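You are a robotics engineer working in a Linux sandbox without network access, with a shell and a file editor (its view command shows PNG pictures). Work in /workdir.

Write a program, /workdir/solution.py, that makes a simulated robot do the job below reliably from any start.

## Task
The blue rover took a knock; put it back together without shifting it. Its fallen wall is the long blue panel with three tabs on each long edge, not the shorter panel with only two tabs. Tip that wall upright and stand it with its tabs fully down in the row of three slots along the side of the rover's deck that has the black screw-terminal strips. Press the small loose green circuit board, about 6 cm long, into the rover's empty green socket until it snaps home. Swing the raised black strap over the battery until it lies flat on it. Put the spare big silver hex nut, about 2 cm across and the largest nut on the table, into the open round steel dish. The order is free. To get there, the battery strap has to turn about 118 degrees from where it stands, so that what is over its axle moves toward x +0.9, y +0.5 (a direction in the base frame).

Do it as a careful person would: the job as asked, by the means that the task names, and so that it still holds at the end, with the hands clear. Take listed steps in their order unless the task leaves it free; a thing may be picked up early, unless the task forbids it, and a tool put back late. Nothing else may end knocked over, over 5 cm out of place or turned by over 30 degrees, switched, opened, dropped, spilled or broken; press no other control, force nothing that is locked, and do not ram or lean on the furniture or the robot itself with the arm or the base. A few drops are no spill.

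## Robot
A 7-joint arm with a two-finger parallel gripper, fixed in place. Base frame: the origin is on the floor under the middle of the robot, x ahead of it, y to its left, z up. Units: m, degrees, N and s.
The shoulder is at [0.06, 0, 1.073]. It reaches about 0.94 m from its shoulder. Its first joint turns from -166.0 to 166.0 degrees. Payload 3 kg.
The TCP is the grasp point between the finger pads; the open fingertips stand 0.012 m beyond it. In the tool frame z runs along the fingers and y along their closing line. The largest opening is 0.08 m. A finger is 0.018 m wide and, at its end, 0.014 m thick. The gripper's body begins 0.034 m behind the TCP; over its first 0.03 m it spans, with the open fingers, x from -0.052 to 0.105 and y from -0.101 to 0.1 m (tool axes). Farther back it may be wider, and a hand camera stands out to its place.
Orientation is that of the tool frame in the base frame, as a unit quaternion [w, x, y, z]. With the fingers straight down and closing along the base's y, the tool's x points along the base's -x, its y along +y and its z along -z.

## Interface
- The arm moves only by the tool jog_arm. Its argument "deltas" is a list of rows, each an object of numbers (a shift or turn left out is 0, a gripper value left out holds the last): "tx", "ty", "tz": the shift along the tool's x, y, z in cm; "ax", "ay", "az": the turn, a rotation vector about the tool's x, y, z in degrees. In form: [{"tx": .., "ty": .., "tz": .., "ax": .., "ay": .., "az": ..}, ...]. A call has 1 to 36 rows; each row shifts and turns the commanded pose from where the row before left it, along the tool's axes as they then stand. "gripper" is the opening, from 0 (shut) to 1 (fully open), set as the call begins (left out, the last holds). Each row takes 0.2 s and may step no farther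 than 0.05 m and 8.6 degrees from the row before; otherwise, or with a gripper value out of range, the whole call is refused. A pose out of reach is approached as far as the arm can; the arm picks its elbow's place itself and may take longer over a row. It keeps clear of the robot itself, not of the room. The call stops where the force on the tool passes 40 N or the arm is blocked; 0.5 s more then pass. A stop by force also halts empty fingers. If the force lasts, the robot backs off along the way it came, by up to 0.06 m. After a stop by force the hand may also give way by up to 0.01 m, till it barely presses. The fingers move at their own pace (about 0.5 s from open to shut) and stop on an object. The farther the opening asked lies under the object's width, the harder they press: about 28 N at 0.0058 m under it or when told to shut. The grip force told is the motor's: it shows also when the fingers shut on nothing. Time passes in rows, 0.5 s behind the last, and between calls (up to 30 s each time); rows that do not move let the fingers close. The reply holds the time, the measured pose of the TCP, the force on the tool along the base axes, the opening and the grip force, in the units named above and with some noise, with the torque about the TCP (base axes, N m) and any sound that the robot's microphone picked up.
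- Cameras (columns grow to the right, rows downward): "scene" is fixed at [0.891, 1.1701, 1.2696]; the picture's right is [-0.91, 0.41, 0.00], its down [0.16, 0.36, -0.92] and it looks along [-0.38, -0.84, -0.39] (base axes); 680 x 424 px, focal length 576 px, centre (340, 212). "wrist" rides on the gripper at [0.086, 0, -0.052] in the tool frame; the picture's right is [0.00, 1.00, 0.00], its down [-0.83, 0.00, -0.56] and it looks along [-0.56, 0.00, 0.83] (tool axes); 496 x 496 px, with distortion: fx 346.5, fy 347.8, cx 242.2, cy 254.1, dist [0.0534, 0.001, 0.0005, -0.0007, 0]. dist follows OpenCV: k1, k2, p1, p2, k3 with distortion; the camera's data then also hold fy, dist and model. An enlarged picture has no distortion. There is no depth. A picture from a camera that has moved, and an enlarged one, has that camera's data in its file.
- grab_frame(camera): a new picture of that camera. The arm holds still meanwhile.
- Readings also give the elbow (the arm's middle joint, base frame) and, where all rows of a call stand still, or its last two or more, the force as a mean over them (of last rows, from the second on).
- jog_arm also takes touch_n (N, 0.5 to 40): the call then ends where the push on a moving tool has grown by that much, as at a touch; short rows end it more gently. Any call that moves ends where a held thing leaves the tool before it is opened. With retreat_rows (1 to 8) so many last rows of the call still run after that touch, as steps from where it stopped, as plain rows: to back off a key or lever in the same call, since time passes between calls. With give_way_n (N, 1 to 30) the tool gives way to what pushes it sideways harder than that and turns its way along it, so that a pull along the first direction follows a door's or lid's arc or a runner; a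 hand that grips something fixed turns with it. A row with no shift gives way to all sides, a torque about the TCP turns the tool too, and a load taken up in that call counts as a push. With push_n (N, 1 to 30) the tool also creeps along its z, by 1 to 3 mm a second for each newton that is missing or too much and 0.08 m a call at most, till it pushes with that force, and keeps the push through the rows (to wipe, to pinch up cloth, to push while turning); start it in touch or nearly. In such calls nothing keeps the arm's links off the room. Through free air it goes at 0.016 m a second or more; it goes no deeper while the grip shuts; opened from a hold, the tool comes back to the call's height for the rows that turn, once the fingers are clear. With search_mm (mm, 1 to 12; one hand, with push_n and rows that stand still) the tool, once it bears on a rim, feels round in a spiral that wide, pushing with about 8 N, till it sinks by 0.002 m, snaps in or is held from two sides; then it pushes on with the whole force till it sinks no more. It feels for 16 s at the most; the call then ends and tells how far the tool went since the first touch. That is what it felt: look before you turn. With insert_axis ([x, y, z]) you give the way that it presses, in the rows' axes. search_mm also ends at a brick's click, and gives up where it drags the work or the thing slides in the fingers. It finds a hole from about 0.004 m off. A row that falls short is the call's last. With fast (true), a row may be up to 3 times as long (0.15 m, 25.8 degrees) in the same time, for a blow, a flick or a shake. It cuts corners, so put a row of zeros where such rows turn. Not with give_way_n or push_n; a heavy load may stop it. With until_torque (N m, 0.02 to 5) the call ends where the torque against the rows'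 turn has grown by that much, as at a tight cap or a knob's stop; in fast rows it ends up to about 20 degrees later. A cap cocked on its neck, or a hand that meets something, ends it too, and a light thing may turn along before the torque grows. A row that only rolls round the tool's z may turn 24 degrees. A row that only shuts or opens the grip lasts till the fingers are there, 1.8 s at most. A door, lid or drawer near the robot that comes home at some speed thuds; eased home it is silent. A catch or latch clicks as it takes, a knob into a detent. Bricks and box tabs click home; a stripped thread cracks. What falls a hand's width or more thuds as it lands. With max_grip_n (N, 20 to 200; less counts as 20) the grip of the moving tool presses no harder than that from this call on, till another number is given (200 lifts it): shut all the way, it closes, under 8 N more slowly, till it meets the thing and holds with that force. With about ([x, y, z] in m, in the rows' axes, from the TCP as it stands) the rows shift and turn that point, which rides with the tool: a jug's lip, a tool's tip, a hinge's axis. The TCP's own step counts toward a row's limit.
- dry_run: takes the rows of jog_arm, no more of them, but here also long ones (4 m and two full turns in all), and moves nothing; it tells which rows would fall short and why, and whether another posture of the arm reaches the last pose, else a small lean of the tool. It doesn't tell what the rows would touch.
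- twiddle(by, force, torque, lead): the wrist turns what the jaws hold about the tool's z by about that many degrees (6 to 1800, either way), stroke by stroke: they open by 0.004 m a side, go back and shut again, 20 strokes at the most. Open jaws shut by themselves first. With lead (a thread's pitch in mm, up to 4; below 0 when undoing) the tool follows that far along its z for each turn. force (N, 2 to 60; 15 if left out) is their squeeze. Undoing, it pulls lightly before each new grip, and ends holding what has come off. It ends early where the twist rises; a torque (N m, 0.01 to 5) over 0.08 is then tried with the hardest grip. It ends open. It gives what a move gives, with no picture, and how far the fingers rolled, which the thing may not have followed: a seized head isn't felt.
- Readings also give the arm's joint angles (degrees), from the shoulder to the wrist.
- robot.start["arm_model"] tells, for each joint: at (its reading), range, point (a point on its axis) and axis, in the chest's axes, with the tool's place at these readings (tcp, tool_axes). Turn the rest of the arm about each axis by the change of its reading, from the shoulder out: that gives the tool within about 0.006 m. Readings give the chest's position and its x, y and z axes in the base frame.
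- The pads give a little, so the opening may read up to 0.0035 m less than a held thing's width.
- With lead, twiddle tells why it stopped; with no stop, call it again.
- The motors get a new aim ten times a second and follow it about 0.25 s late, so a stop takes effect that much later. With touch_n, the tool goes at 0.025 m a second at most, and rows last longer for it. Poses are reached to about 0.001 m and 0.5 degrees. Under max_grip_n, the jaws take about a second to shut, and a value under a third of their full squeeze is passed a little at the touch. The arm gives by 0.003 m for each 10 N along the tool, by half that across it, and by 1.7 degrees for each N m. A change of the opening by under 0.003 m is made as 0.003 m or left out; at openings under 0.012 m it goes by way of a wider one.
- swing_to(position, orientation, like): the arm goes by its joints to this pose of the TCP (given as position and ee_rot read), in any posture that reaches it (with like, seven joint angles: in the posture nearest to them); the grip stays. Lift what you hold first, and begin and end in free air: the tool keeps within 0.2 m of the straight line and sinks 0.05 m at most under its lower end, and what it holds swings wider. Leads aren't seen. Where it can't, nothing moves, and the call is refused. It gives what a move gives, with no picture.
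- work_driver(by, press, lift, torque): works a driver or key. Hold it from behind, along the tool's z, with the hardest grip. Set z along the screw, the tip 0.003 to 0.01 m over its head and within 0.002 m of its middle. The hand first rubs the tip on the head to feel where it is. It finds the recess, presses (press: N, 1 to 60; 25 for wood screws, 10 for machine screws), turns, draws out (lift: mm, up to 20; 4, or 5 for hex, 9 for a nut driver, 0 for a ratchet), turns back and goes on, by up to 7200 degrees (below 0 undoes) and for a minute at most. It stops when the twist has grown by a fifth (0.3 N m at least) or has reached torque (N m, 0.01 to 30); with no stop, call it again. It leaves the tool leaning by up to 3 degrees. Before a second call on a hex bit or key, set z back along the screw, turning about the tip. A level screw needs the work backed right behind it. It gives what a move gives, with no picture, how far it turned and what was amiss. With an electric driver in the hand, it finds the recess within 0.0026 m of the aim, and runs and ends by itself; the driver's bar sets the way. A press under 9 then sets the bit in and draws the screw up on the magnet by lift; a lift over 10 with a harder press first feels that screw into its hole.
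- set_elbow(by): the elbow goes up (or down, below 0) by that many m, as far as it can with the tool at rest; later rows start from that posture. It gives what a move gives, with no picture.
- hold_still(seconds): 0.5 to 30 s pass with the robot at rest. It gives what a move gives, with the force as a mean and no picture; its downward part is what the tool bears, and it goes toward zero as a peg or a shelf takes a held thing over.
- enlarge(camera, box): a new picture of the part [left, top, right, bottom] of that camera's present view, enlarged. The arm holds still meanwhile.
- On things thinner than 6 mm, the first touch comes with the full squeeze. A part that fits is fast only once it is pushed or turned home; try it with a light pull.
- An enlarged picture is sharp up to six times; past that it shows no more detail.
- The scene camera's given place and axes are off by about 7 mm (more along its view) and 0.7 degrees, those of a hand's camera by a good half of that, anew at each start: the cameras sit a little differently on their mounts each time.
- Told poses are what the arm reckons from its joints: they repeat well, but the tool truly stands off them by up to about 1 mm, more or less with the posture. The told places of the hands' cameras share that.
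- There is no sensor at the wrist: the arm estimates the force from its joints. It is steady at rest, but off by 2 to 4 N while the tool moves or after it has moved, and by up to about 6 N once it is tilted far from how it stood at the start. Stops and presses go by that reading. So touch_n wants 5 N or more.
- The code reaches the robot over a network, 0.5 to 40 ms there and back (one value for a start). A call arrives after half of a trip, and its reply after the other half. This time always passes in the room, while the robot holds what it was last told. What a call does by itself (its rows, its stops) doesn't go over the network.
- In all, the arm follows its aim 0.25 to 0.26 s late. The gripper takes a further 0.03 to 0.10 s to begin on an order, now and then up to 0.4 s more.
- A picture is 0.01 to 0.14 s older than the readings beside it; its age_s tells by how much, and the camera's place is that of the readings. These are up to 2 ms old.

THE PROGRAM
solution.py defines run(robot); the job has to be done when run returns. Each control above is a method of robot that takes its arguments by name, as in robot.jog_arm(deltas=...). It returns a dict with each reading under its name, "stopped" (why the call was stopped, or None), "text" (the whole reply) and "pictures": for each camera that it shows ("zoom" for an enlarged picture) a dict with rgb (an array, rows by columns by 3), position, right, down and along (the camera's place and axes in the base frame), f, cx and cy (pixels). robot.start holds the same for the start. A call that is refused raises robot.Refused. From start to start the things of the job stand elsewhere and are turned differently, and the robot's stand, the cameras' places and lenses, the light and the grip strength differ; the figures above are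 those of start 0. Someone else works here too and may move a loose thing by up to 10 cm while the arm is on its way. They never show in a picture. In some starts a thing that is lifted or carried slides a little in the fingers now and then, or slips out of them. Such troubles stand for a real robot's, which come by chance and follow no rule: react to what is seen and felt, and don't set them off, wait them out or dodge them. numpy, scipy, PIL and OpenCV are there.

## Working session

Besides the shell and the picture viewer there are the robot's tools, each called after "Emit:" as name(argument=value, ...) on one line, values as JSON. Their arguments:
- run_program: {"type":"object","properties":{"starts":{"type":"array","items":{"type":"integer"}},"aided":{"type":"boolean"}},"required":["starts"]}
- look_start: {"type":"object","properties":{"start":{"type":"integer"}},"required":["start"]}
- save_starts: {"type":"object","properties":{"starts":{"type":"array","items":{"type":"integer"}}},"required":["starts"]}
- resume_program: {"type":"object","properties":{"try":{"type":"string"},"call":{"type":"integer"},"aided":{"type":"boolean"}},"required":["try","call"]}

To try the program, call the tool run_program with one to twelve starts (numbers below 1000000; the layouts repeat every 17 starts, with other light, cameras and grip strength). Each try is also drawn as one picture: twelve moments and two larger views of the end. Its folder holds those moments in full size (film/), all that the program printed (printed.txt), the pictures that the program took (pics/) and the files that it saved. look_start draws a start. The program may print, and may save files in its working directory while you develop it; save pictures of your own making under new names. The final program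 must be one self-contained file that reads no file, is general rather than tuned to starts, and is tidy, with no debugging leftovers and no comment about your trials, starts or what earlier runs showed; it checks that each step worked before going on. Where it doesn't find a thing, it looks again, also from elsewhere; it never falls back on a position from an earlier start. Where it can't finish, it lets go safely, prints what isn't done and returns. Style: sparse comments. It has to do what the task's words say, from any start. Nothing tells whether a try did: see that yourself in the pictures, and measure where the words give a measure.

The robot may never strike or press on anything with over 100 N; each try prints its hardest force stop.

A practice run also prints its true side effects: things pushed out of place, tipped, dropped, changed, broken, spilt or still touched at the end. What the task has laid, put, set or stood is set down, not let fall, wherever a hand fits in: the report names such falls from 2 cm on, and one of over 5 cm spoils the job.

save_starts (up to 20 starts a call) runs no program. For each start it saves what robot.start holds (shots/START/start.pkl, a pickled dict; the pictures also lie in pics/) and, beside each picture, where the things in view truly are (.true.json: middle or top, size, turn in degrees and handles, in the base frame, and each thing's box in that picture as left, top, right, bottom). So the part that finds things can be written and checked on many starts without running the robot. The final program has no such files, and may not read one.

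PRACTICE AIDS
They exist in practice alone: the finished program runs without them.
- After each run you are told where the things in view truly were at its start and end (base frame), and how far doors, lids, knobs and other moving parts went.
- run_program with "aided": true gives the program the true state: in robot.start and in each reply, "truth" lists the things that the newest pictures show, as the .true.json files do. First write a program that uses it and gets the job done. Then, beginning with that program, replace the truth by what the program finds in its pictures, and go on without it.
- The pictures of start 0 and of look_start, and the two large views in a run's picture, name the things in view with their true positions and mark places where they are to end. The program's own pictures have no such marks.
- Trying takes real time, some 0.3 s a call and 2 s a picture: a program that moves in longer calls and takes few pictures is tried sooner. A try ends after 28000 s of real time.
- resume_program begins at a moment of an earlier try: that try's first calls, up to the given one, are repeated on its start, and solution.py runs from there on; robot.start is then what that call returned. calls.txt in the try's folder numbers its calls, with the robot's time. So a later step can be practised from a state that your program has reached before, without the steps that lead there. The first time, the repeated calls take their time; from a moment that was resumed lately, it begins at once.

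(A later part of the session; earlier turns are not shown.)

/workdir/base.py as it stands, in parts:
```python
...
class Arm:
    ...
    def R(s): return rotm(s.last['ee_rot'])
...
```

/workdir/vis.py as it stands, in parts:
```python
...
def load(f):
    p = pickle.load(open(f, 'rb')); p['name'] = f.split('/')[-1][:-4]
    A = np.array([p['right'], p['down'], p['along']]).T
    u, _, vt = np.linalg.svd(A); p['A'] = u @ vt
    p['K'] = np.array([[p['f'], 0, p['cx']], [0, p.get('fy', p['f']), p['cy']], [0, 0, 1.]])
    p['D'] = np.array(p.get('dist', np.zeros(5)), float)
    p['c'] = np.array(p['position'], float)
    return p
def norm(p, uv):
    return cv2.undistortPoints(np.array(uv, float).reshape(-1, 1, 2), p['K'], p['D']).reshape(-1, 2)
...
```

```bash
mkdir -p /workdir/src && cd /workdir && cat > src/a_geom.py <<'E'
"""Mends the rover: shuts its strap, stows the spare nut, seats the board and stands the wall.

Lengths are in mm and angles in degrees; only the robot's own calls use other units.
"""
import cv2
import numpy as np
from scipy.ndimage import gaussian_filter1d
from scipy.spatial.transform import Rotation


class Trouble(Exception):
    """A step did not go as it should."""


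# ---------------------------------------------------------------- geometry

UP = np.array([0.0, 0.0, 1.0])


class Pose:
    def __init__(self, position=(0, 0, 0), axes=np.eye(3)):
        self.p, self.R = np.array(position, float), np.array(axes, float)

    def __call__(self, points):
        return np.asarray(points, float) @ self.R.T + self.p

    def __matmul__(self, other):
        return Pose(self(other.p), self.R @ other.R)

    def __add__(self, shift):
        return Pose(self.p + shift, self.R)

    def inverse(self):
        return Pose(-self.p @ self.R, self.R.T)

    def nudged(self, x=0, y=0, z=0, rx=0, ry=0, rz=0):
        """Shifted along and turned about its own axes."""
        return self @ Pose((x, y, z), Rotation.from_rotvec([rx, ry, rz], degrees=True).as_matrix())

    @property
    def yaw(self):
        return bearing(self.R[:, 0])

    @property
    def twist(self):
        return Rotation.from_matrix(self.R).as_rotvec(degrees=True)


def level(position, yaw):
    return Pose(position).nudged(rz=yaw)


def bearing(vector):
    return np.degrees(np.arctan2(vector[1], vector[0]))


def wrap(angle):
    return (angle + 180) % 360 - 180


def apart(a, b):
    return np.linalg.norm(np.subtract(a, b)[..., :2], axis=-1)


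def cross2(a, b):
    return a[..., 0] * b[..., 1] - a[..., 1] * b[..., 0]


def box(x0, x1, y0, y1):
    return np.array([(x0, y0), (x1, y0), (x1, y1), (x0, y1)], float)


def polygon(radius, sides):
    angles = 2 * np.pi * (np.arange(sides) + 0.5) / sides
    return radius * np.c_[np.cos(angles), np.sin(angles)]


def lattice(*ticks):
    return np.stack(np.meshgrid(*ticks), -1).reshape(-1, len(ticks))


E
cat > src/b_models.py <<'E'
# ---------------------------------------------------------------- shapes of the parts

# An edge is a row of (point, direction, kind); what its kind names lies to the left of its direction.
BLUE, GREEN, LIGHT, LINE, ANY = range(5)


def segment(start, end, kind, step):
    start, end = np.array(start, float), np.array(end, float)
    length = np.linalg.norm(end - start)
    count = max(1, round(length / step))
    points = start + np.outer((np.arange(count) + 0.5) / count, end - start)
    return np.c_[points, np.tile((end - start) / length, (count, 1)), np.full(count, kind)]


def outline(corners, height, kind, step):
    ring = np.c_[corners, np.full(len(corners), height)]
    return np.vstack([segment(a, b, kind, step) for a, b in zip(ring, np.roll(ring, -1, 0))])


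class Prism:
    """A flat part: its outline runs anticlockwise in xy, and z goes from -half to half."""

    def __init__(self, corners, half, kind, step, face=np.zeros((0, 7))):
        self.corners, self.half, self.face = np.array(corners, float), half, face
        self.edges = np.vstack([outline(self.corners, z, kind, step) for z in (-half, half)]
                               + [segment((*c, -half), (*c, half), kind, step) for c in self.corners])

    def blocks(self, eye, through):
        rays = through - eye
        slab = np.sort((np.array([-self.half, self.half]) - eye[2]) / (rays[:, 2:] + 1e-9)).clip(0)
        sides, offsets = np.roll(self.corners, -1, 0) - self.corners, self.corners - eye[:2]
        det = cross2(rays[:, None], sides) + 1e-9
        depth, along = cross2(offsets, sides) / det, cross2(offsets, rays[:, None]) / det
        crossed = (along >= 0) & (along < 1) & (depth > slab[:, :1])
        return (crossed.sum(1) % 2 == 1) | (crossed & (depth < slab[:, 1:])).any(1)

    def __call__(self, eye):
        """The silhouette from the eye, with the marks on the upper face if that shows."""
        edges = self.edges.copy()
        side = np.cross(edges[:, 3:6], edges[:, :3] - eye)
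        side *= 0.05 / (np.linalg.norm(side, axis=1, keepdims=True) + 1e-9)
        left, right = self.blocks(eye, edges[:, :3] + side), self.blocks(eye, edges[:, :3] - side)
        edges[right, 3:6] *= -1
        return np.vstack([edges[left != right], self.face[:len(self.face) * int(eye[2] > self.half)]])


# Rover axes: origin on the deck in the middle slot, x into the deck, y along the row of slots.
BENCH_HEIGHT, DECK_HEIGHT, SHEET = 740.0, 85.0, 12.7
DECK_MIDDLE, DECK_SIZE = np.array([128.5, -8.5, 0.0]), (283, 291)
SLOTS = np.vstack([outline(box(-6.9, 6.7, *span)[::-1], 0, BLUE, 1.5)
                   for span in ((-87.8, -52.6), (-19.7, 19.4), (53.2, 86.3))])
DECK_MARKS = np.vstack([
    outline(box(7.5, 242, -128, 112), 0, LINE, 4),
    outline(box(103, 143, -51, 31), 27.5, LIGHT, 3),
    segment((165.7, 10, 22.5), (165.7, 70, 22.5), LIGHT, 2),
    segment((192.3, 70, 22.5), (192.3, 10, 22.5), LIGHT, 2),
])
SEAT = np.array([179.1, 45.4, 20.5])
STRAP_AXLE = np.array([97.0, -63.0, 28.0])


def rover_edges(eye):
    slots = SLOTS.copy()
    wall_shows = (np.cross(slots[:, 3:6], UP) * (eye - slots[:, :3])).sum(1) > 0
    slots[wall_shows, 2] = -SHEET
    return np.vstack([slots, DECK_MARKS])


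# Wall axes: x along it, y from the tabs that go into the slots toward its top.
WALL = Prism([
    (-125, -23.3), (-92.5, -23.3), (-92.5, -36.2), (-60.5, -36.2), (-60.5, -23.3), (-25.7, -23.3),
    (-25.7, -36.2), (12, -36.2), (12, -23.3), (46.3, -23.3), (46.3, -36.2), (80, -36.2), (80, -23.3),
    (121.5, -23.3), (121.5, -9.7), (119, -9.7), (119, 14), (130.2, 14), (130.2, 25), (92.8, 25),
    (92.8, 36.5), (62.5, 36.5), (62.5, 25), (24.8, 25), (24.8, 36.5), (-11.8, 36.5), (-11.8, 25),
    (-50.3, 25), (-50.3, 36.5), (-80.3, 36.5), (-80.3, 25), (-117.7, 25), (-117.7, 13.5), (-131, 13.5),
    (-131, -9.5), (-125, -9.5)], SHEET / 2, BLUE, 2)
WALL_HOME = Pose((-0.1, -6.8, 23.3), [(0, 0, -1), (-1, 0, 0), (0, 1, 0)])

# Board axes: x toward its USB socket. The marks are its chip, its shield and that socket.
BOARD = Prism(box(-26.3, 26.3, -10.3, 10.3), 0.8, GREEN, 1, np.vstack([
    segment((-18.8, 4.5, 1.5), (-12.9, 4.5, 1.5), GREEN, 0.5),
    segment((-12.9, -4.5, 1.5), (-18.8, -4.5, 1.5), GREEN, 0.5),
    outline(box(-9.4, 0.4, -4.7, 4.5)[::-1], 3.1, GREEN, 1),
    outline(box(20.9, 27.1, -4.3, 3.8)[::-1], 3.6, GREEN, 0.7),
]))

NUT_FLATS, NUT_HEIGHT, NUT_BORE = 16.0, 8.0, 4.25
NUT = Prism(polygon(NUT_FLATS / 3 ** 0.5, 6), NUT_HEIGHT / 2 - 0.7, ANY, 1,
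            outline(polygon(NUT_BORE, 20), NUT_HEIGHT / 2, ANY, 1))

DISH_RADIUS, DISH_HEIGHT = 44.5, 23.0
DISH_RIM = outline(polygon(DISH_RADIUS, 90), DISH_HEIGHT, ANY, 3)


def dish_edges(eye):
    return DISH_RIM


E
cat > src/c_vision.py <<'E'
# ---------------------------------------------------------------- pictures

EDGE_CONTRAST = np.array([0.15, 0.07, 0.15, 0.15, 0.1])


def told_place(picture):
    axes = np.array([picture['right'], picture['down'], picture['along']]).T
    return Pose(1000 * np.array(picture['position']), Rotation.from_matrix(axes).as_matrix())


class View:
    def __init__(self, picture, camera, gap=None):
        self.camera, self.gap = camera, gap
        self.focal = np.array([picture['f'], picture.get('fy', picture['f'])])
        self.centre = np.array([picture['cx'], picture['cy']]) - 0.5
        self.dist = picture.get('dist', [0] * 5)
        self.size = np.array(picture['rgb'].shape[1::-1])
        logs = np.log(cv2.GaussianBlur(np.float32(picture['rgb']), (0, 0), 0.7) + 20)
        r, g, b = cv2.split(logs)
        self.layers = np.dstack([b - r, g - np.maximum(r, b), g, r])

    def project(self, points, camera=None):
        q = (camera or self.camera).inverse()(points)
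        x, y = (q[:, :2] / q[:, 2:].clip(1)).T
        k1, k2, p1, p2, k3 = self.dist
        rr = x * x + y * y
        gain = 1 + rr * (k1 + rr * (k2 + rr * k3))
        bent = np.c_[x * gain + 2 * p1 * x * y + p2 * (rr + 2 * x * x),
                     y * gain + 2 * p2 * x * y + p1 * (rr + 2 * y * y)]
        return bent * self.focal + self.centre

    def shows(self, points):
        """Which points lie in the picture and clear of the fingers."""
        pixels, (x, y, z) = self.project(points), self.camera.inverse()(points).T
        inside = (z > 10) & (pixels > 3).all(1) & (pixels < self.size - 4).all(1)
        if self.gap is not None:
            inside &= (y < 0.265 * z) | (abs(x) < z * (self.gap - 4) / 210)
        return inside

    def sample(self, pixels, blur=0):
        layers = cv2.GaussianBlur(self.layers, (0, 0), blur) if blur > 0.5 else self.layers
        return cv2.remap(layers, np.float32(pixels), None, cv2.INTER_LINEAR, borderMode=cv2.BORDER_REPLICATE)

    def pixels_per_mm(self, points):
        return self.focal[0] / self.camera.inverse()(points)[..., 2].clip(10)

    def plan(self, middle, half, cell):
        """The picture laid onto the level plane through middle: (points, layers, what is in view)."""
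        ticks = np.arange(-half, half + cell / 2, cell)
        points, shape = lattice(ticks, ticks, [0]) + middle, (len(ticks), len(ticks))
        blur = 0.4 * cell * self.pixels_per_mm(middle)
        layers = self.sample(self.project(points).reshape(*shape, 2), blur)
        return points.reshape(*shape, 3), layers, self.shows(points).reshape(shape)

    def match(self, shape, pose, reach):
        """Seeks each edge of the shape in the picture, up to reach to either side of where it should be."""
        edges = shape(pose.inverse()(self.camera.p))
        edges = edges[self.shows(pose(edges[:, :3]))]
        if not len(edges):
            return np.zeros((0, 9))
        points, kind, rows = edges[:, :3], edges[:, 6].astype(int), np.arange(len(edges))
        pixels, scale = self.project(pose(points)), self.pixels_per_mm(pose(points))
        tangent = self.project(pose(points + 0.1 * edges[:, 3:6])) - pixels
        tangent /= np.linalg.norm(tangent, axis=1, keepdims=True) + 1e-9
        left = tangent[:, ::-1] * [1, -1]
        span = int(np.clip(reach * np.median(scale), 3, 70))
        steps = np.arange(-span - 8, span + 9)
        across = pixels[:, None] + steps[:, None] * left[:, None]
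        profile = np.mean([self.sample(across + k * tangent[:, None]) for k in (-2, 0, 2)], 0)
        slope = 3.5 * gaussian_filter1d(profile, 1, axis=1, order=1)
        stroke = np.clip(0.7 * np.median(scale), 1, 4)
        ridge = -3 * stroke ** 2 * gaussian_filter1d(profile[..., 3], stroke, order=2)
        answer = np.dstack([slope[..., :3], ridge, abs(slope[..., 2])])[rows, :, kind] / EDGE_CONTRAST[kind, None]
        best = (answer * np.exp(-(steps / span) ** 2) * (abs(steps) <= span))[:, 1:-1].argmax(1) + 1
        for _ in range(3):
            best = (best + np.argmax([answer[rows, best + k] for k in (-1, 0, 1)], 0) - 1).clip(1, len(steps) - 2)
        a, b, c = (answer[rows, best + k] for k in (-1, 0, 1))
        offset = steps[best] + (0.5 * (a - c) / np.minimum(a - 2 * b + c, -1e-6)).clip(-1, 1)
        return np.c_[points, pixels + offset[:, None] * left, left, scale, b > 1]


def misses(view, marks, pose, camera=None):
    return ((view.project(pose(marks[:, :3]), camera) - marks[:, 3:5]) * marks[:, 5:7]).sum(1)


def fit(views, shape, pose, slack, reaches, mount_slack=(0,) * 6):
    """Moves the shape onto its edges in the views, each way by about its slack.

    Returns its pose and the correction to the camera's mount, which is also applied to the views."""
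    slack, mount = np.r_[slack, mount_slack], Pose()
    basis = np.eye(12)[slack > 0]
    for reach in reaches:
        marks = [view.match(shape, pose, reach) for view in views]
        found, scale = np.vstack(marks)[:, 8], np.vstack(marks)[:, 7]

        def errors(x):
            return np.concatenate([misses(v, m, pose.nudged(*x[:6]), v.camera.nudged(*x[6:]))
                                   for v, m in zip(views, marks)])

        start, noise = errors(np.zeros(12)), np.maximum(0.8, 0.3 * reach * scale)
        jacobian = np.stack([(errors(0.01 * b) - start) / 0.01 for b in basis], 1)
        step = np.zeros(len(basis))
        for spread in (4, 2, 1.5, 1, 1, 1):
            weight = found / noise ** 2 / (1 + ((start + jacobian @ step) / (spread * noise)) ** 2) ** 2
            step = -np.linalg.solve(jacobian.T * weight @ jacobian + np.diag((basis @ slack) ** -2.0),
                                    jacobian.T * weight @ start)
        step = step @ basis
        pose, mount = pose.nudged(*step[:6]), mount.nudged(*step[6:])
        for view in views:
            view.camera = view.camera.nudged(*step[6:])
    return pose, mount


def agreement(views, shape, pose, within=0.6):
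    """The share of the shape's edges in view that the pictures bear out."""
    hits = []
    for view in views:
        marks = view.match(shape, pose, 2 * within)
        hits += list((abs(misses(view, marks, pose)) < np.maximum(1, within * marks[:, 7])) * marks[:, 8])
    return np.mean(hits) if len(hits) > 25 else 0.0


def best_fit(views, shape, guesses, slack, reaches, within=0.6):
    poses = [fit(views, shape, guess, slack, reaches)[0] for guess in guesses]
    return max(((agreement(views, shape, pose, within), pose) for pose in poses),
               key=lambda pair: pair[0], default=(0.0, None))


def peaks(score, count, radius, least):
    score = score.copy()
    for _ in range(count):
        row, column = np.unravel_index(score.argmax(), score.shape)
        if score[row, column] < least:
            return
        yield row, column
        cv2.circle(score, (int(column), int(row)), int(radius), -1, -1)


def tint(layers, kind):
    low, span = {BLUE: (0.15, 0.4), GREEN: (0.05, 0.12)}[kind]
    return ((layers[..., kind] - low) / span).clip(0, 1)


def find_patches(view, middle, half, kind, size, least, count=3):
    """Level poses of oblong patches of a colour, the likeliest first."""
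    cell, border = max(size) / 40, max(6, min(size) / 6)
    points, layers, shown = view.plan(middle, half, cell)
    colour = tint(layers, kind) * shown
    ticks = np.arange(-34, 35) * cell
    yaws, scores = np.arange(0, 180, 4), []
    for yaw in yaws:
        local = level((0, 0, 0), -yaw)(lattice(ticks, ticks, [0]))[:, :2]
        outside = (abs(local) - np.divide(size, 2)).max(1).reshape(len(ticks), -1)
        inner, rim = (0.5 - outside / cell).clip(0, 1), (outside > cell) & (outside < cell + border)
        scores.append(cv2.filter2D(colour, -1, inner / inner.sum() - rim / rim.sum(), borderType=cv2.BORDER_CONSTANT))
    scores = np.array(scores)
    return [level(points[at], yaws[scores[:, at[0], at[1]].argmax()])
            for at in peaks(scores.max(0), count, 20, least)]


def find_rings(view, middle, half, radii, least, count):
    """Middles of round things with edges at these radii, the likeliest first."""
    cell = max(radii) / 12 if max(radii) < 20 else max(radii) / 30
    points, layers, shown = view.plan(middle, half, cell)
    dx, dy = (cv2.Sobel(layers[..., LIGHT], cv2.CV_32F, *order, scale=0.25) for order in ((1, 0), (0, 1)))
    power = (dx * dx + dy * dy + 0.06 ** 2) / (shown + 1e-9)
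    ticks = np.arange(-int(max(radii) / cell) - 3, int(max(radii) / cell) + 4)
    x, y = np.meshgrid(ticks, ticks)
    ring = sum(np.exp(-(np.hypot(x, y) - radius / cell) ** 2) for radius in radii)
    angle = 2 * np.arctan2(y, x)
    score = (cv2.filter2D(np.float32((dx * dx - dy * dy) / power), -1, ring * np.cos(angle) / ring.sum())
             + cv2.filter2D(np.float32(2 * dx * dy / power), -1, ring * np.sin(angle) / ring.sum()))
    return [points[at] for at in peaks(score, count, max(radii) / cell, least)]


E
cat > dv.py <<'E'
import sys, glob, pickle, numpy as np, cv2, time
exec(''.join(open(f).read() for f in sorted(glob.glob('/workdir/src/*.py'))))
np.set_printoptions(precision=2, suppress=True, linewidth=170)
def draw(view, shape, pose, im=None, k=2, reach=1.2):
    if im is None: im = cv2.resize((255*(view.rgb/255)**0.75).astype(np.uint8)[..., ::-1], None, fx=k, fy=k, interpolation=cv2.INTER_CUBIC)
    m = view.match(shape, pose, reach)
    if len(m):
        e = misses(view, m, pose)
        for p, q, ok, s in zip(view.project(pose(m[:, :3])), e, m[:, 8], m[:, 7]):
            cv2.circle(im, tuple(np.int32(((p + 0.5) * k - 0.5) * 16)), 16, (0, 255, 0) if ok and abs(q) < max(1, 0.6 * s) else (0, 0, 255), -1, cv2.LINE_AA, 4)
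    return im
def sheet(ims, cols, f='v/m.png'):
    ims = list(ims); h = max(i.shape[0] for i in ims); w = max(i.shape[1] for i in ims)
    ims = [np.pad(i, ((0, h - i.shape[0]), (0, w - i.shape[1]), (0, 0))) for i in ims]
    while len(ims) % cols: ims.append(np.zeros_like(ims[0]))
    cv2.imwrite(f, np.vstack([np.hstack(ims[i:i + cols]) for i in range(0, len(ims), cols)]))
def oldview(f, mount=None, gap=80):
    p = pickle.load(open(f, 'rb')); tool = Pose(p['tcp'] * 1000, p['R'])
    v = View(p, told_place(p) if mount is None else tool @ mount, gap); v.rgb = p['rgb']; v.tool = tool; v.name = f.split('/')[-1][:-4]
    return v
E
cat > t.py <<'E'
from dv import *
d='runs/003_start0/'
v=oldview(d+'rover.pkl'); mount=v.tool.inverse()@v.camera; print(mount.p, mount.R)
for n in ('r00','slot1','sock','strap','board_top'):
    w=oldview(d+n+'.pkl'); q=mount.inverse()@w.tool.inverse()@w.camera; print(n,q.p,q.twist)
t=time.time()
c=find_patches(v,np.array([600,320,825.]),300,BLUE,DECK_SIZE,0.2); print([(p.p,p.yaw) for p in c],time.time()-t)
for k in range(4):
    g=c[0].nudged(rz=90*k).nudged(*-DECK_MIDDLE)
    s,p=best_fit([v],rover_edges,[g],(20,20,5,0,0,5),(14,10,6,4,2),1.0); print(s,p.p,p.yaw,time.time()-t)
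    if k==0 or s>bs: bs,bp=s,p
vs=[oldview(d+n+'.pkl',mount) for n in ('rover','slots','sock','strap','strap_side','strap_back')]
p,m=fit(vs,rover_edges,bp,(20,20,5,0,0,5),(8,5,3,2,1.5,1),(3,3,3,.6,.6,.6)); print(p.p,p.yaw,(mount@m).p,(mount@m).R,time.time()-t)
print([agreement([v],rover_edges,p) for v in vs])
sheet([draw(v,rover_edges,p) for v in vs[:4]],2)
E
python3 t.py
```

```text
[ 85.72   1.92 -51.82] [[ 0.   -0.83 -0.56]
 [ 1.    0.    0.  ]
 [-0.   -0.56  0.83]]
r00 [ 0.37 -0.25  0.1 ] [0.02 0.01 0.03]
slot1 [-1.28 -2.14 -0.15] [-0.04 -0.08 -0.03]
sock [-0.06  0.28  0.51] [-0.07 -0.08  0.  ]
strap [-1.03 -2.38 -1.74] [-0.1  -0.15  0.  ]
board_top [-1.08 -2.19  0.23] [-0.08 -0.11  0.04]
[(array([627.37, 340.1 , 825.  ]), np.float64(31.999999999999993)), (array([772.87, 420.12, 825.  ]), np.float64(28.0)), (array([707.4 , 216.42, 825.  ]), np.float64(128.0))] 0.07486486434936523
0.5696864111498258 [513.25 281.6  823.82] 29.86277611048964 0.10179018974304199
0.4268292682926829 [683.21 227.33 828.81] 119.8296183731248 0.1261134147644043
0.39372822299651566 [735.97 391.47 822.33] -150.06938512592927 0.1494901180267334
0.3780487804878049 [566.85 453.1  816.97] -59.89950088566094 0.17371559143066406
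[508.81 281.95 825.35] 30.288889966898957 [ 84.66  -1.14 -52.91] [[ 0.   -0.83 -0.56]
 [ 1.    0.   -0.  ]
 [ 0.   -0.56  0.83]] 0.33603405952453613
[np.float64(0.5278745644599303), np.float64(0.5125), np.float64(0.5333333333333333), np.float64(0.4232142857142857), np.float64(0.456), np.float64(0.6028368794326241)]
```

View /workdir/v/m.png

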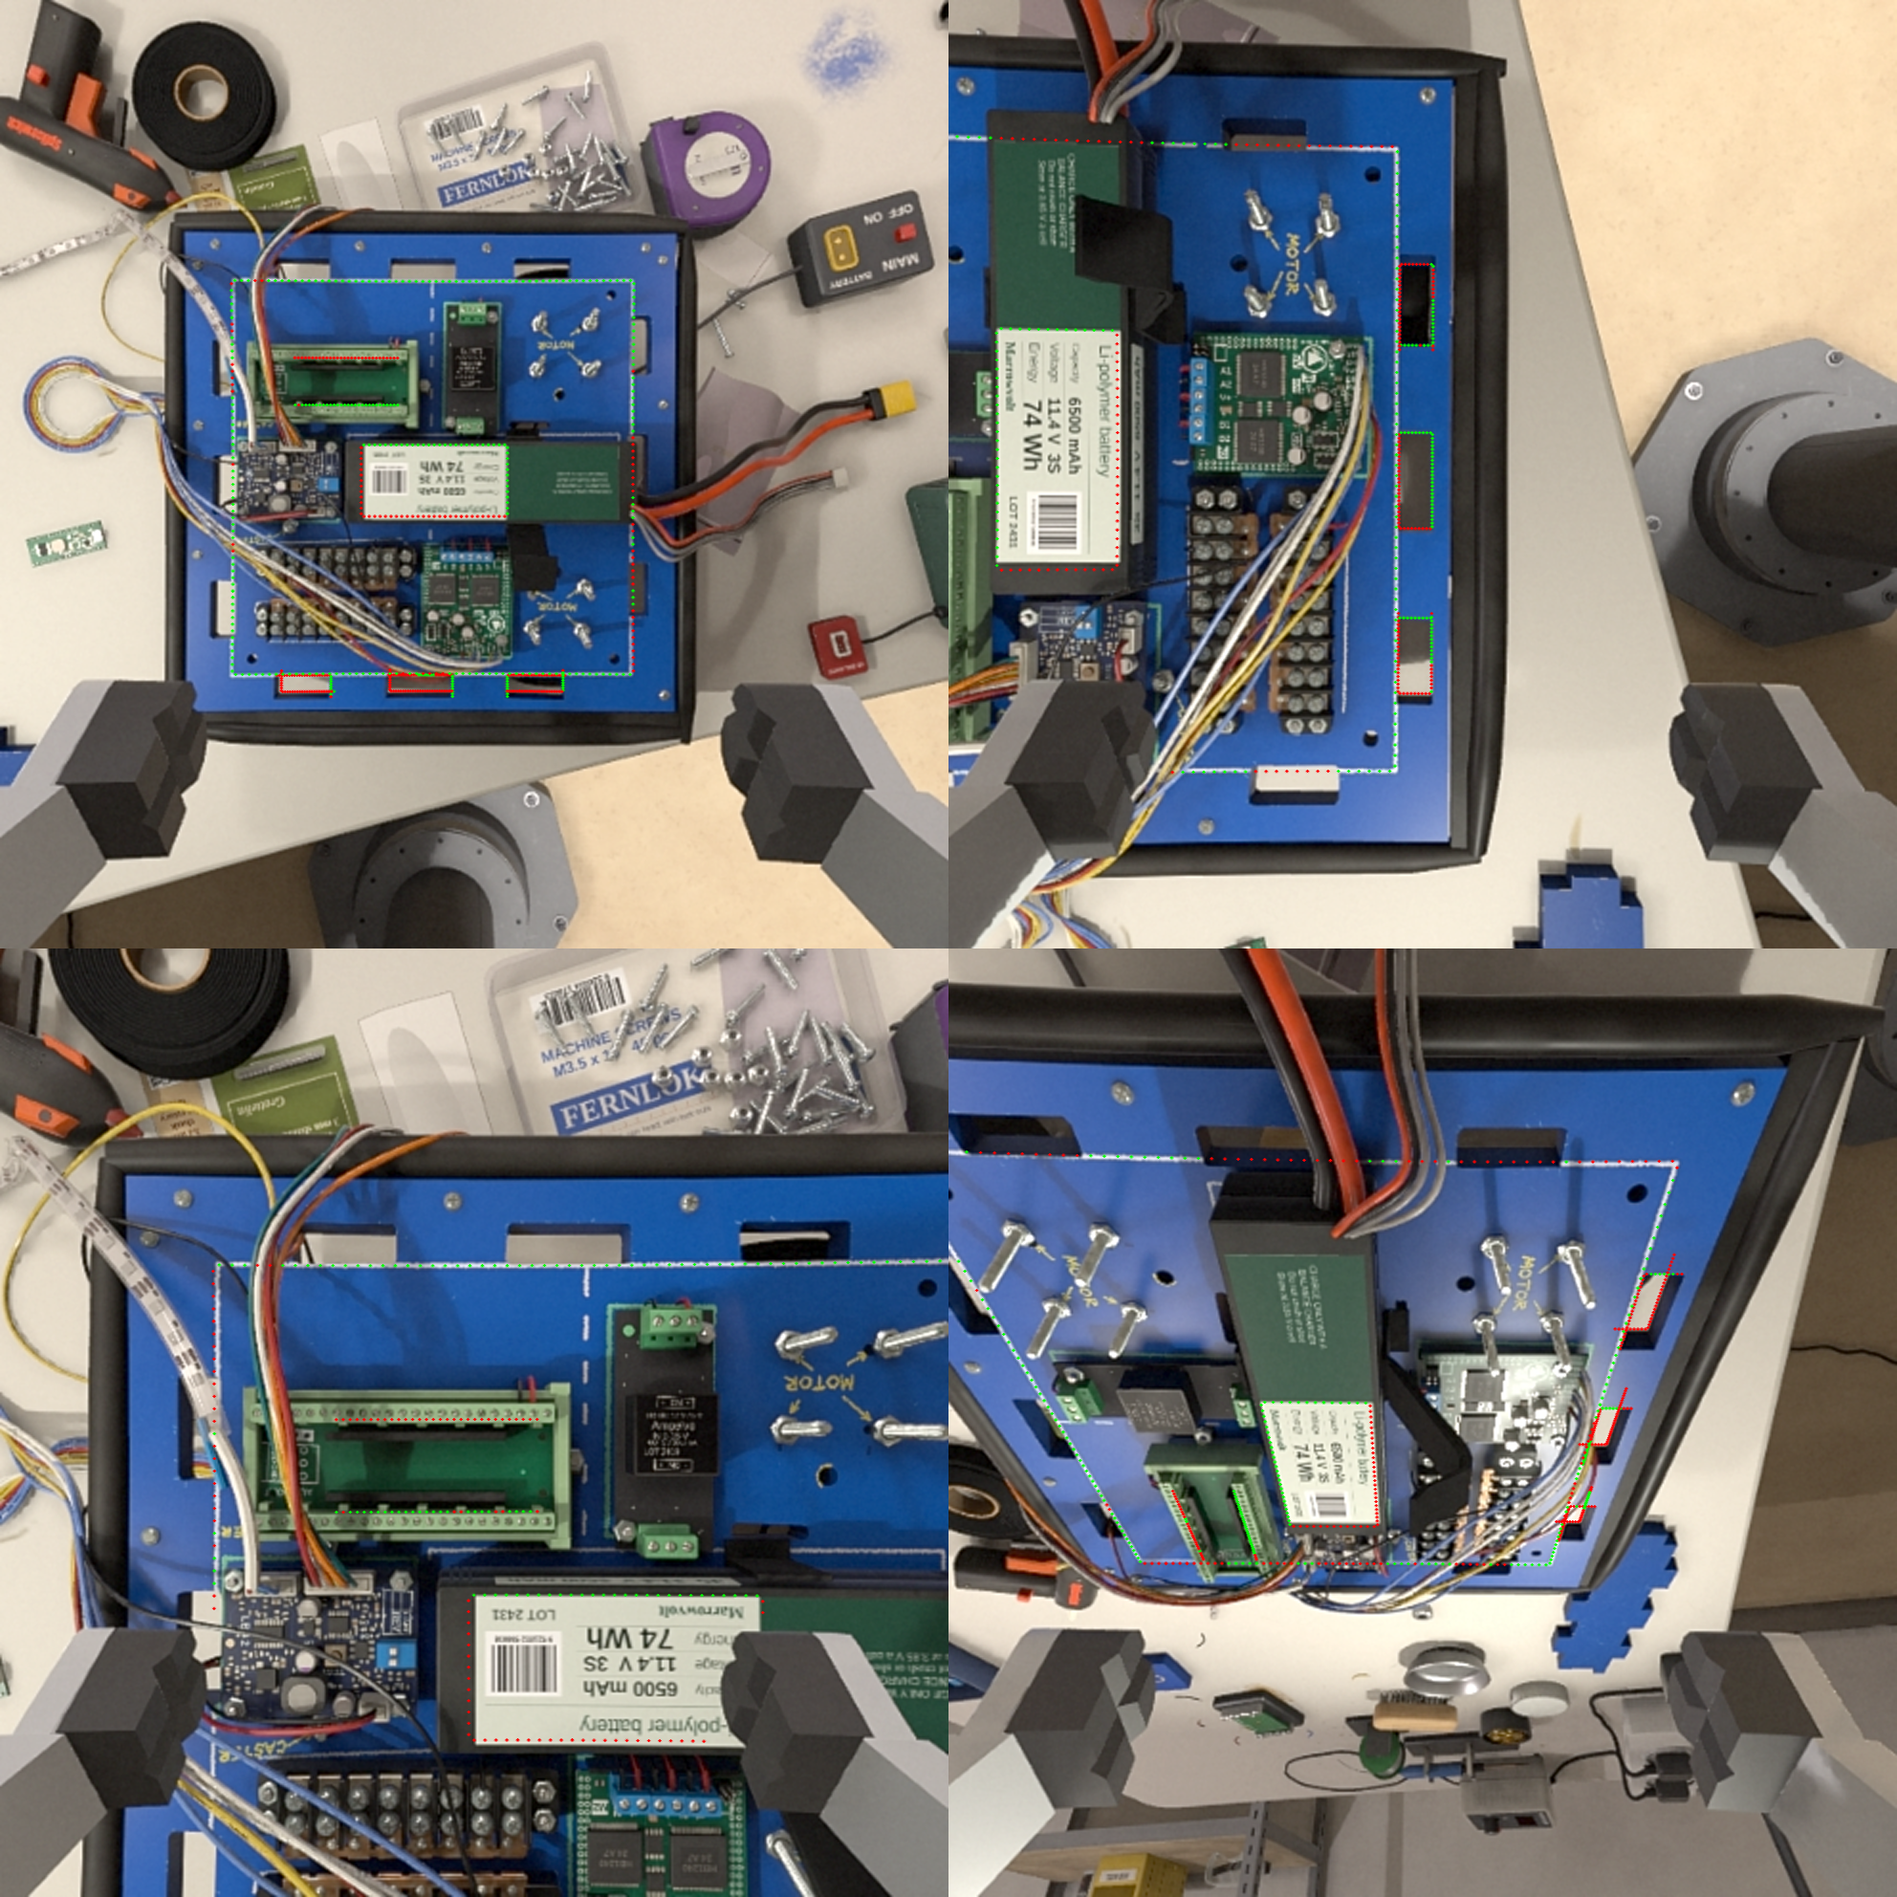

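```bash
cd /workdir && python3 - <<'E'
import re
s=open('src/c_vision.py').read()
s=s.replace("""        logs = np.log(cv2.GaussianBlur(np.float32(picture['rgb']), (0, 0), 0.7) + 20)
        r, g, b = cv2.split(logs)
        self.layers = np.dstack([b - r, g - np.maximum(r, b), g, r])
""","""        self.rgb = np.float32(picture['rgb'])
""")
s=s.replace("""    def sample(self, pixels, blur=0):
        layers = cv2.GaussianBlur(self.layers, (0, 0), blur) if blur > 0.5 else self.layers
        return cv2.remap(layers, np.float32(pixels), None, cv2.INTER_LINEAR, borderMode=cv2.BORDER_REPLICATE)
""","""    def sample(self, pixels, blur=0):
        rgb = cv2.GaussianBlur(self.rgb, (0, 0), blur) if blur > 0.5 else self.rgb
        return cv2.remap(rgb, np.float32(pixels), None, cv2.INTER_LINEAR, borderMode=cv2.BORDER_REPLICATE)
""")
s=s.replace("(points, layers, what is in view)","(points, colours, what is in view)")
s=s.replace("""        layers = self.sample(self.project(points).reshape(*shape, 2), blur)
        return points.reshape(*shape, 3), layers,""","""        rgb = self.sample(self.project(points).reshape(*shape, 2), blur)
        return points.reshape(*shape, 3), rgb,""")
a=s.index("        profile = np.mean("); b=s.index("def misses")
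s=s[:a]+"""        profile = np.mean([self.sample(across + k * tangent[:, None]) for k in range(-2, 3)], 0)
        r, g, b = np.moveaxis(profile + [0, 10, 10], 2, 0)
        slope = 3.5 * gaussian_filter1d(np.dstack([-r / b, -r / g, np.log(g + 10)]), 1.2, axis=1, order=1)
        stroke = np.clip(0.7 * np.median(scale), 1, 4)
        ridge = -3 * stroke ** 2 * gaussian_filter1d(r, stroke, order=2) / b.mean(1, keepdims=True)
        answer = np.dstack([slope, ridge, abs(slope[..., 2])])[rows, :, kind] / EDGE_CONTRAST
        best = (answer * np.exp(-(steps / span) ** 2) * (abs(steps) <= span)).argmax(1)
        found = answer[rows, best] > 1
        # Colour ratios tell which edge it is; the plain gradient tells where it lies without bias.
        sharp = np.linalg.norm(gaussian_filter1d(profile, 1, axis=1, order=1), axis=2)
        sharp = np.where(kind[:, None] == LINE, ridge, sharp)
        for _ in range(3):
            best += np.argmax([sharp[rows, best + k] for k in (-1, 0, 1)], 0) - 1
        before, at, after = (sharp[rows, best + k] for k in (-1, 0, 1))
        offset = steps[best] + (0.5 * (before - after) / np.minimum(before - 2 * at + after, -1e-6)).clip(-1, 1)
        return np.c_[points, pixels + offset[:, None] * left, left, scale, found]


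"""+s[b:]
s=s.replace("EDGE_CONTRAST = np.array([0.15, 0.07, 0.15, 0.15, 0.1])","EDGE_CONTRAST = 0.12")
s=s.replace("""def tint(layers, kind):
    low, span = {BLUE: (0.15, 0.4), GREEN: (0.05, 0.12)}[kind]
    return ((layers[..., kind] - low) / span).clip(0, 1)
""","""def tint(rgb, kind):
    r, g, b = np.moveaxis(np.log(rgb + 20), -1, 0)
    return ((b - r - 0.15) / 0.4 if kind == BLUE else (g - np.maximum(r, b) - 0.05) / 0.12).clip(0, 1)
""")
s=s.replace("points, layers, shown","points, rgb, shown").replace("tint(layers, kind)","tint(rgb, kind)").replace("layers[..., LIGHT]","np.log(rgb[..., 1] + 20)")
open('src/c_vision.py','w').write(s)
s=open('src/b_models.py').read()
s=s.replace("slots[wall_shows, 2] = -SHEET","slots[wall_shows, 6] = LIGHT")
open('src/b_models.py','w').write(s)
s=open('dv.py').read()
s=s.replace("v.rgb = p['rgb']; ","")
s+='''
def calview(p, gap=80):
    q = dict(p, f=p['K'][0,0], fy=p['K'][1,1], cx=p['K'][0,2]+.5, cy=p['K'][1,2]+.5)
    v = View(q, Pose(p['c']*1000, p['A']), gap); v.name = p['name']; return v
def seg_fit(views, poses, a, b, kind, reach=2.5, free_z=False):
    """refine a level segment: returns new ends"""
    a, b = np.array(a, float), np.array(b, float); t = (b - a) / np.linalg.norm(b - a); n = np.cross(UP, t)
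    for rc in (reach, reach / 2, 0.8):
        rows = []
        for v, pose in zip(views, poses):
            def shape(eye):
                e = segment(a, b, kind if kind != 'slot' else BLUE, 1)
                if kind == 'slot' and np.cross(t, UP) @ (eye - a) > 0: e[:, 6] = LIGHT
                return e
            m = v.match(shape, pose, rc); m = m[m[:, 8] > 0]
            if not len(m): continue
            e0 = misses(v, m, pose); e1 = misses(v, m, pose.nudged(*n * .1)); e2 = misses(v, m, pose.nudged(z=.1))
            s = (m[:, :3] - (a + b) / 2) @ t / np.linalg.norm(b - a) * 2
            rows.append(np.c_[e0, (e1 - e0) * 10, (e1 - e0) * 10 * s, (e2 - e0) * 10] / np.maximum(1, m[:, 7:8] * .3))
        R = np.vstack(rows); x = np.zeros(3)
        for sp in (4, 2, 1, 1, .7):
            w = 1 / (1 + ((R[:, 0] + R[:, 1:] @ x) / sp) ** 2) ** 2
            x = -np.linalg.solve(R[:, 1:].T * w @ R[:, 1:] + np.diag([.01, .1, .1 if free_z else 1e9]), R[:, 1:].T * w @ R[:, 0])
        a = a + n * (x[0] - x[1]) + UP * x[2]; b = b + n * (x[0] + x[1]) + UP * x[2]
    return a, b, len(R), round(float(w.mean()), 2)
'''
open('dv.py','w').write(s)
E
cat > t.py <<'E'
from dv import *
P=pickle.load(open('runs/003_start0/cal.pk','rb'))
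vs=[calview(p) for n,p in P.items() if not n.startswith(('board','nut'))]
pose=level((508,282,825),30.35)
print(fit(vs,lambda e:rover_edges(e)[:len(SLOTS)],pose,(5,5,5,0,0,1),(3,2,1,1))[0].__dict__)
ps=[pose]*len(vs)
def ring(c,z,kind,**k):
    for a,b in zip(c,np.roll(c,-1,0)): print(kind,seg_fit(vs,ps,(*a,z),(*b,z),kind,**k))
for span in ((-87.8, -52.6), (-19.7, 19.4), (53.2, 86.3)): ring(box(-6.9,6.7,*span)[::-1],0,'slot')
ring(box(7.5, 242, -128, 112), 0, LINE,free_z=True)
ring(box(103, 143, -51, 31), 27.5, LIGHT,free_z=True)
print(seg_fit(vs,ps,(165.7, 10, 22.5), (165.7, 70, 22.5), LIGHT,free_z=True))
print(seg_fit(vs,ps,(192.3, 70, 22.5), (192.3, 10, 22.5), LIGHT,free_z=True))
E
python3 t.py
```

```text
{'p': array([508.2 , 282.1 , 824.85]), 'R': array([[ 0.86, -0.51,  0.  ],
       [ 0.51,  0.86,  0.  ],
       [ 0.  ,  0.  ,  1.  ]])}
slot (array([ -6.9 , -52.67,  -0.  ]), array([  6.7 , -52.57,  -0.  ]), 63, 0.76)
slot (array([  7.07, -52.6 ,  -0.  ]), array([  7.3, -87.8,  -0. ]), 187, 0.24)
slot (array([  6.7 , -87.99,   0.  ]), array([ -6.9 , -87.63,   0.  ]), 80, 0.76)
slot (array([ -7.22, -87.8 ,  -0.  ]), array([ -6.66, -52.6 ,  -0.  ]), 190, 0.67)
slot (array([-6.9 , 19.44, -0.  ]), array([ 6.7 , 19.49, -0.  ]), 79, 0.77)
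slot (array([ 6.94, 19.4 ,  0.  ]), array([  6.9, -19.7,   0. ]), 195, 0.36)
slot (array([  6.7 , -19.99,  -0.  ]), array([ -6.9 , -19.56,  -0.  ]), 55, 0.56)
slot (array([ -6.47, -19.7 ,  -0.  ]), array([-6.62, 19.4 , -0.  ]), 194, 0.78)
slot (array([-6.9 , 86.42, -0.  ]), array([ 6.7 , 86.31, -0.  ]), 84, 0.74)
slot (array([ 7.1, 86.3, -0. ]), array([ 6.81, 53.2 , -0.  ]), 158, 0.32)
slot (array([ 6.7 , 52.76,  0.  ]), array([-6.9 , 53.33,  0.  ]), 69, 0.83)
slot (array([-6.8, 53.2, -0. ]), array([-6.84, 86.3 , -0.  ]), 148, 0.77)
3 (array([   7.5 , -127.59,   -0.05]), array([ 242.  , -128.27,   -0.05]), 912, 0.58)
3 (array([ 242.55, -128.  ,   -0.37]), array([243.21, 112.  ,  -0.37]), 1939, 0.74)
3 (array([242.  , 109.82,  -0.19]), array([  7.5 , 111.73,  -0.19]), 1664, 0.47)
3 (array([  7.2 , 112.  ,  -0.46]), array([   8.  , -128.  ,   -0.46]), 1396, 0.7)
2 (array([103.  , -51.25,  27.5 ]), array([143.  , -51.35,  27.5 ]), 297, 0.77)
2 (array([143.13, -51.  ,  27.35]), array([143.3 ,  31.  ,  27.35]), 876, 0.84)
2 (array([143.  ,  28.05,  27.48]), array([103.  ,  28.13,  27.48]), 399, 0.89)
2 (array([102.24,  31.  ,  27.23]), array([102.06, -51.  ,  27.23]), 704, 0.85)
(array([165.83,  10.  ,  22.75]), array([165.98,  70.  ,  22.75]), 717, 0.7)
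(array([192.28,  70.  ,  22.72]), array([192.17,  10.  ,  22.72]), 663, 0.8)
```

```bash
cd /workdir && grep -l wiggle runs/*/printed.txt; cut -c1-95 $(grep -l wiggle runs/*/printed.txt | tail -1); grep -h -i -E "short|reach" runs/00[2-6]*/printed.txt | cut -c1-400 | head -6
```

```text
runs/006_start0/printed.txt
go [0.35 0.4  1.1 ] err [-0.4  0.7  0.2] [0. 0. 0.] F [0.2, 0.0, -1.1] w 0.0799 0.2  
go [0.508 0.282 1.05 ] err [-0.5  0.4 -0.1] [-0.31 -0.08 -0.  ] F [-0.2, -0.2, 0.3] w 0.0799 0.
go [0.508 0.282 0.95 ] err [0.3 0.  0.1] [-0.21 -0.14  0.1 ] F [0.2, 0.5, -0.2] w 0.0799 0.2  
go [0.508 0.282 0.95 ] err [ 0.3  0.1 -0.1] [-0.21 -0.14  0.1 ] F [0.9, 0.8, -0.2] w 0.0799 0.1
go [0.508 0.282 0.95 ] err [0.4 0.  0. ] [-0.21 -0.14  0.1 ] F [0.6, 0.4, -0.2] w 0.0799 0.0  
go [0.508 0.282 0.95 ] err [ 0.7  0.4 -0.3] [-0.21 -0.14  0.1 ] F [0.3, 0.8, -0.2] w 0.0799 0.1
go [0.508 0.282 0.95 ] err [ 0.1  0.4 -0.6] [-0.21 -0.14  0.1 ] F [0.1, 0.8, -1.4] w 0.0799 0.1
go [0.508 0.282 0.95 ] err [ 0.4 -0.2 -0.1] [-0.21 -0.14  0.1 ] F [0.1, 1.8, 0.5] w 0.0799 0.2 
go [0.508 0.282 0.95 ] err [0.8 0.3 0.2] [-0.21 -0.14  0.1 ] F [0.8, -0.3, -1.1] w 0.0799 0.1  
go [0.508 0.282 0.95 ] err [0.2 0.  0.3] [-0.21 -0.14  0.1 ] F [1.2, -0.7, -0.7] w 0.0799 0.0  
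go [0.508 0.282 0.95 ] err [ 0.  -0.1 -0.2] [-0.21 -0.14  0.1 ] F [0.9, -0.1, -0.2] w 0.0799 0.
go [0.508 0.282 0.95 ] err [ 0.5  0.  -0.2] [ 0.04 -0.16  0.1 ] F [1.3, -0.1, -0.9] w 0.0799 0.
go [0.508 0.282 0.95 ] err [ 0.6 -0.3  0.3] [ 0.1  -0.06  0.1 ] F [-0.9, 0.2, 0.1] w 0.0799 0.1
go [0.508 0.282 0.95 ] err [ 0.  -0.2  0.1] [ 0.1  -0.06  0.1 ] F [1.6, -0.3, -0.3] w 0.0799 0.
go [0.508 0.282 0.95 ] err [ 0.1 -0.4  0.1] [ 0.04 -0.16  0.1 ] F [0.8, -2.7, 1.2] w 0.0799 0.1
descent
go [0.508  0.282  0.9485] err [ 0.   0.  -0.1] [ 0.1  -0.06  0.1 ] F [0.7, -2.4, 1.2] w 0.0799 
go [0.508 0.282 0.947] err [ 0.1 -0.2  0.1] [ 0.1  -0.06  0.1 ] F [0.0, -1.9, 0.6] w 0.0799 0.0
go [0.508  0.282  0.9455] err [ 0.2 -0.1  0.2] [ 0.1  -0.06  0.1 ] F [0.1, -1.1, 0.0] w 0.0799 
go [0.508 0.282 0.944] err [ 0.2 -0.1  0.1] [ 0.1  -0.06  0.1 ] F [1.3, -0.7, 0.4] w 0.0799 0.0
go [0.508  0.282  0.9425] err [0.1 0.  0.2] [ 0.1  -0.06  0.1 ] F [1.1, -0.7, 0.6] w 0.0799 0.1
go [0.508 0.282 0.941] err [ 0.3 -0.1 -0.1] [ 0.1  -0.06  0.1 ] F [-0.4, -1.1, 0.5] w 0.0799 0.
go [0.508  0.282  0.9395] err [0.2 0.  0. ] [ 0.1  -0.06  0.1 ] F [-0.9, -0.8, -0.3] w 0.0799 0
go [0.508 0.282 0.938] err [ 0.5 -0.3  0.2] [ 0.1  -0.06  0.1 ] F [-0.5, -1.1, -0.7] w 0.0799 0
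go [0.508  0.282  0.9365] err [ 0.7 -0.1  0.5] [ 0.1  -0.06  0.1 ] F [-0.4, -0.9, -0.6] w 0.079
go [0.508 0.282 0.935] err [ 0.6 -0.1 -0.2] [ 0.1  -0.06  0.1 ] F [0.2, -0.8, 0.3] w 0.0799 0.0
yaw
go [0.508 0.282 0.95 ] err [0.6 0.  0.4] [ 0.04 -0.16 -0.1 ] F [-0.8, 0.5, -1.0] w 0.0799 0.1  
go [0.508 0.282 0.95 ] err [0.6 0.1 0.2] [ 0.1  -0.06 -0.3 ] F [-0.7, 0.5, -1.0] w 0.0799 0.1  
go [0.508 0.282 0.95 ] err [0.6 0.1 0.2] [ 0.1  -0.06  0.07] F [-0.9, 0.3, -1.4] w 0.0799 0.1  
go [0.508 0.282 0.95 ] err [0.6 0.1 0.2] [ 0.1  -0.06 -0.13] F [-0.8, 0.2, -1.4] w 0.0799 0.1  
go [0.508 0.282 0.95 ] err [0.7 0.  0.2] [ 0.1  -0.06  0.08] F [-0.6, 0.6, -1.5] w 0.0799 0.1  
go [0.508 0.282 0.95 ] err [0.6 0.1 0.2] [ 0.1  -0.06 -0.26] F [-0.6, -0.3, -0.7] w 0.0799 0.1 
go [0.508 0.282 0.95 ] err [0.7 0.  0.2] [ 0.1  -0.05  0.03] F [-1.4, 0.2, -1.1] w 0.0799 0.1  
go [0.508 0.282 0.95 ] err [0.7 0.1 0.3] [ 0.1  -0.06  0.1 ] F [-1.8, -0.5, -1.6] w 0.0799 0.1 
go [0.508 0.282 0.95 ] err [0.7 0.1 0.3] [ 0.1  -0.06 -0.09] F [-0.1, -0.6, -1.9] w 0.0799 0.1 
go [0.508 0.282 0.95 ] err [0.7 0.  0.3] [ 0.04 -0.16  0.25] F [0.8, 0.0, -1.1] w 0.0799 0.0  
wiggle
go [0.508 0.282 0.95 ] err [ 0.8 -0.1  0.4] [ 0.04 -0.16  0.05] F [0.5, -0.9, -1.0] w 0.0799 0.
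go [0.508 0.282 0.95 ] err [ 0.8 -0.1  0.4] [ 0.04 -0.16 -0.15] F [1.2, 0.0, 0.1] w 0.0799 0.0 
go [0.508 0.282 0.95 ] err [ 0.9 -0.1  0.3] [ 0.1  -0.06  0.07] F [0.8, 0.6, 1.0] w 0.0799 0.0 
go [0.508 0.282 0.95 ] err [0.9 0.  0.4] [ 0.14 -0.21 -0.  ] F [1.6, -1.1, -0.7] w 0.0799 0.0  
go [0.508 0.282 0.95 ] err [ 0.9 -0.1  0.4] [ 0.14 -0.21  0.1 ] F [1.6, -1.1, -0.8] w 0.0799 0.
go [0.508 0.282 0.95 ] err [ 0.9 -0.1  0.4] [ 0.14 -0.21  0.1 ] F [1.6, -1.0, -0.7] w 0.0799 0.
go [0.508 0.282 0.95 ] err [ 0.9 -0.1  0.4] [ 0.14 -0.21  0.1 ] F [1.6, -1.1, -0.8] w 0.0799 0.
would fall short: row 1 (row 1: the arm is stretched; short by 0.28 m and 0.0 degrees; no clear posture reaches the last pose from here)
```

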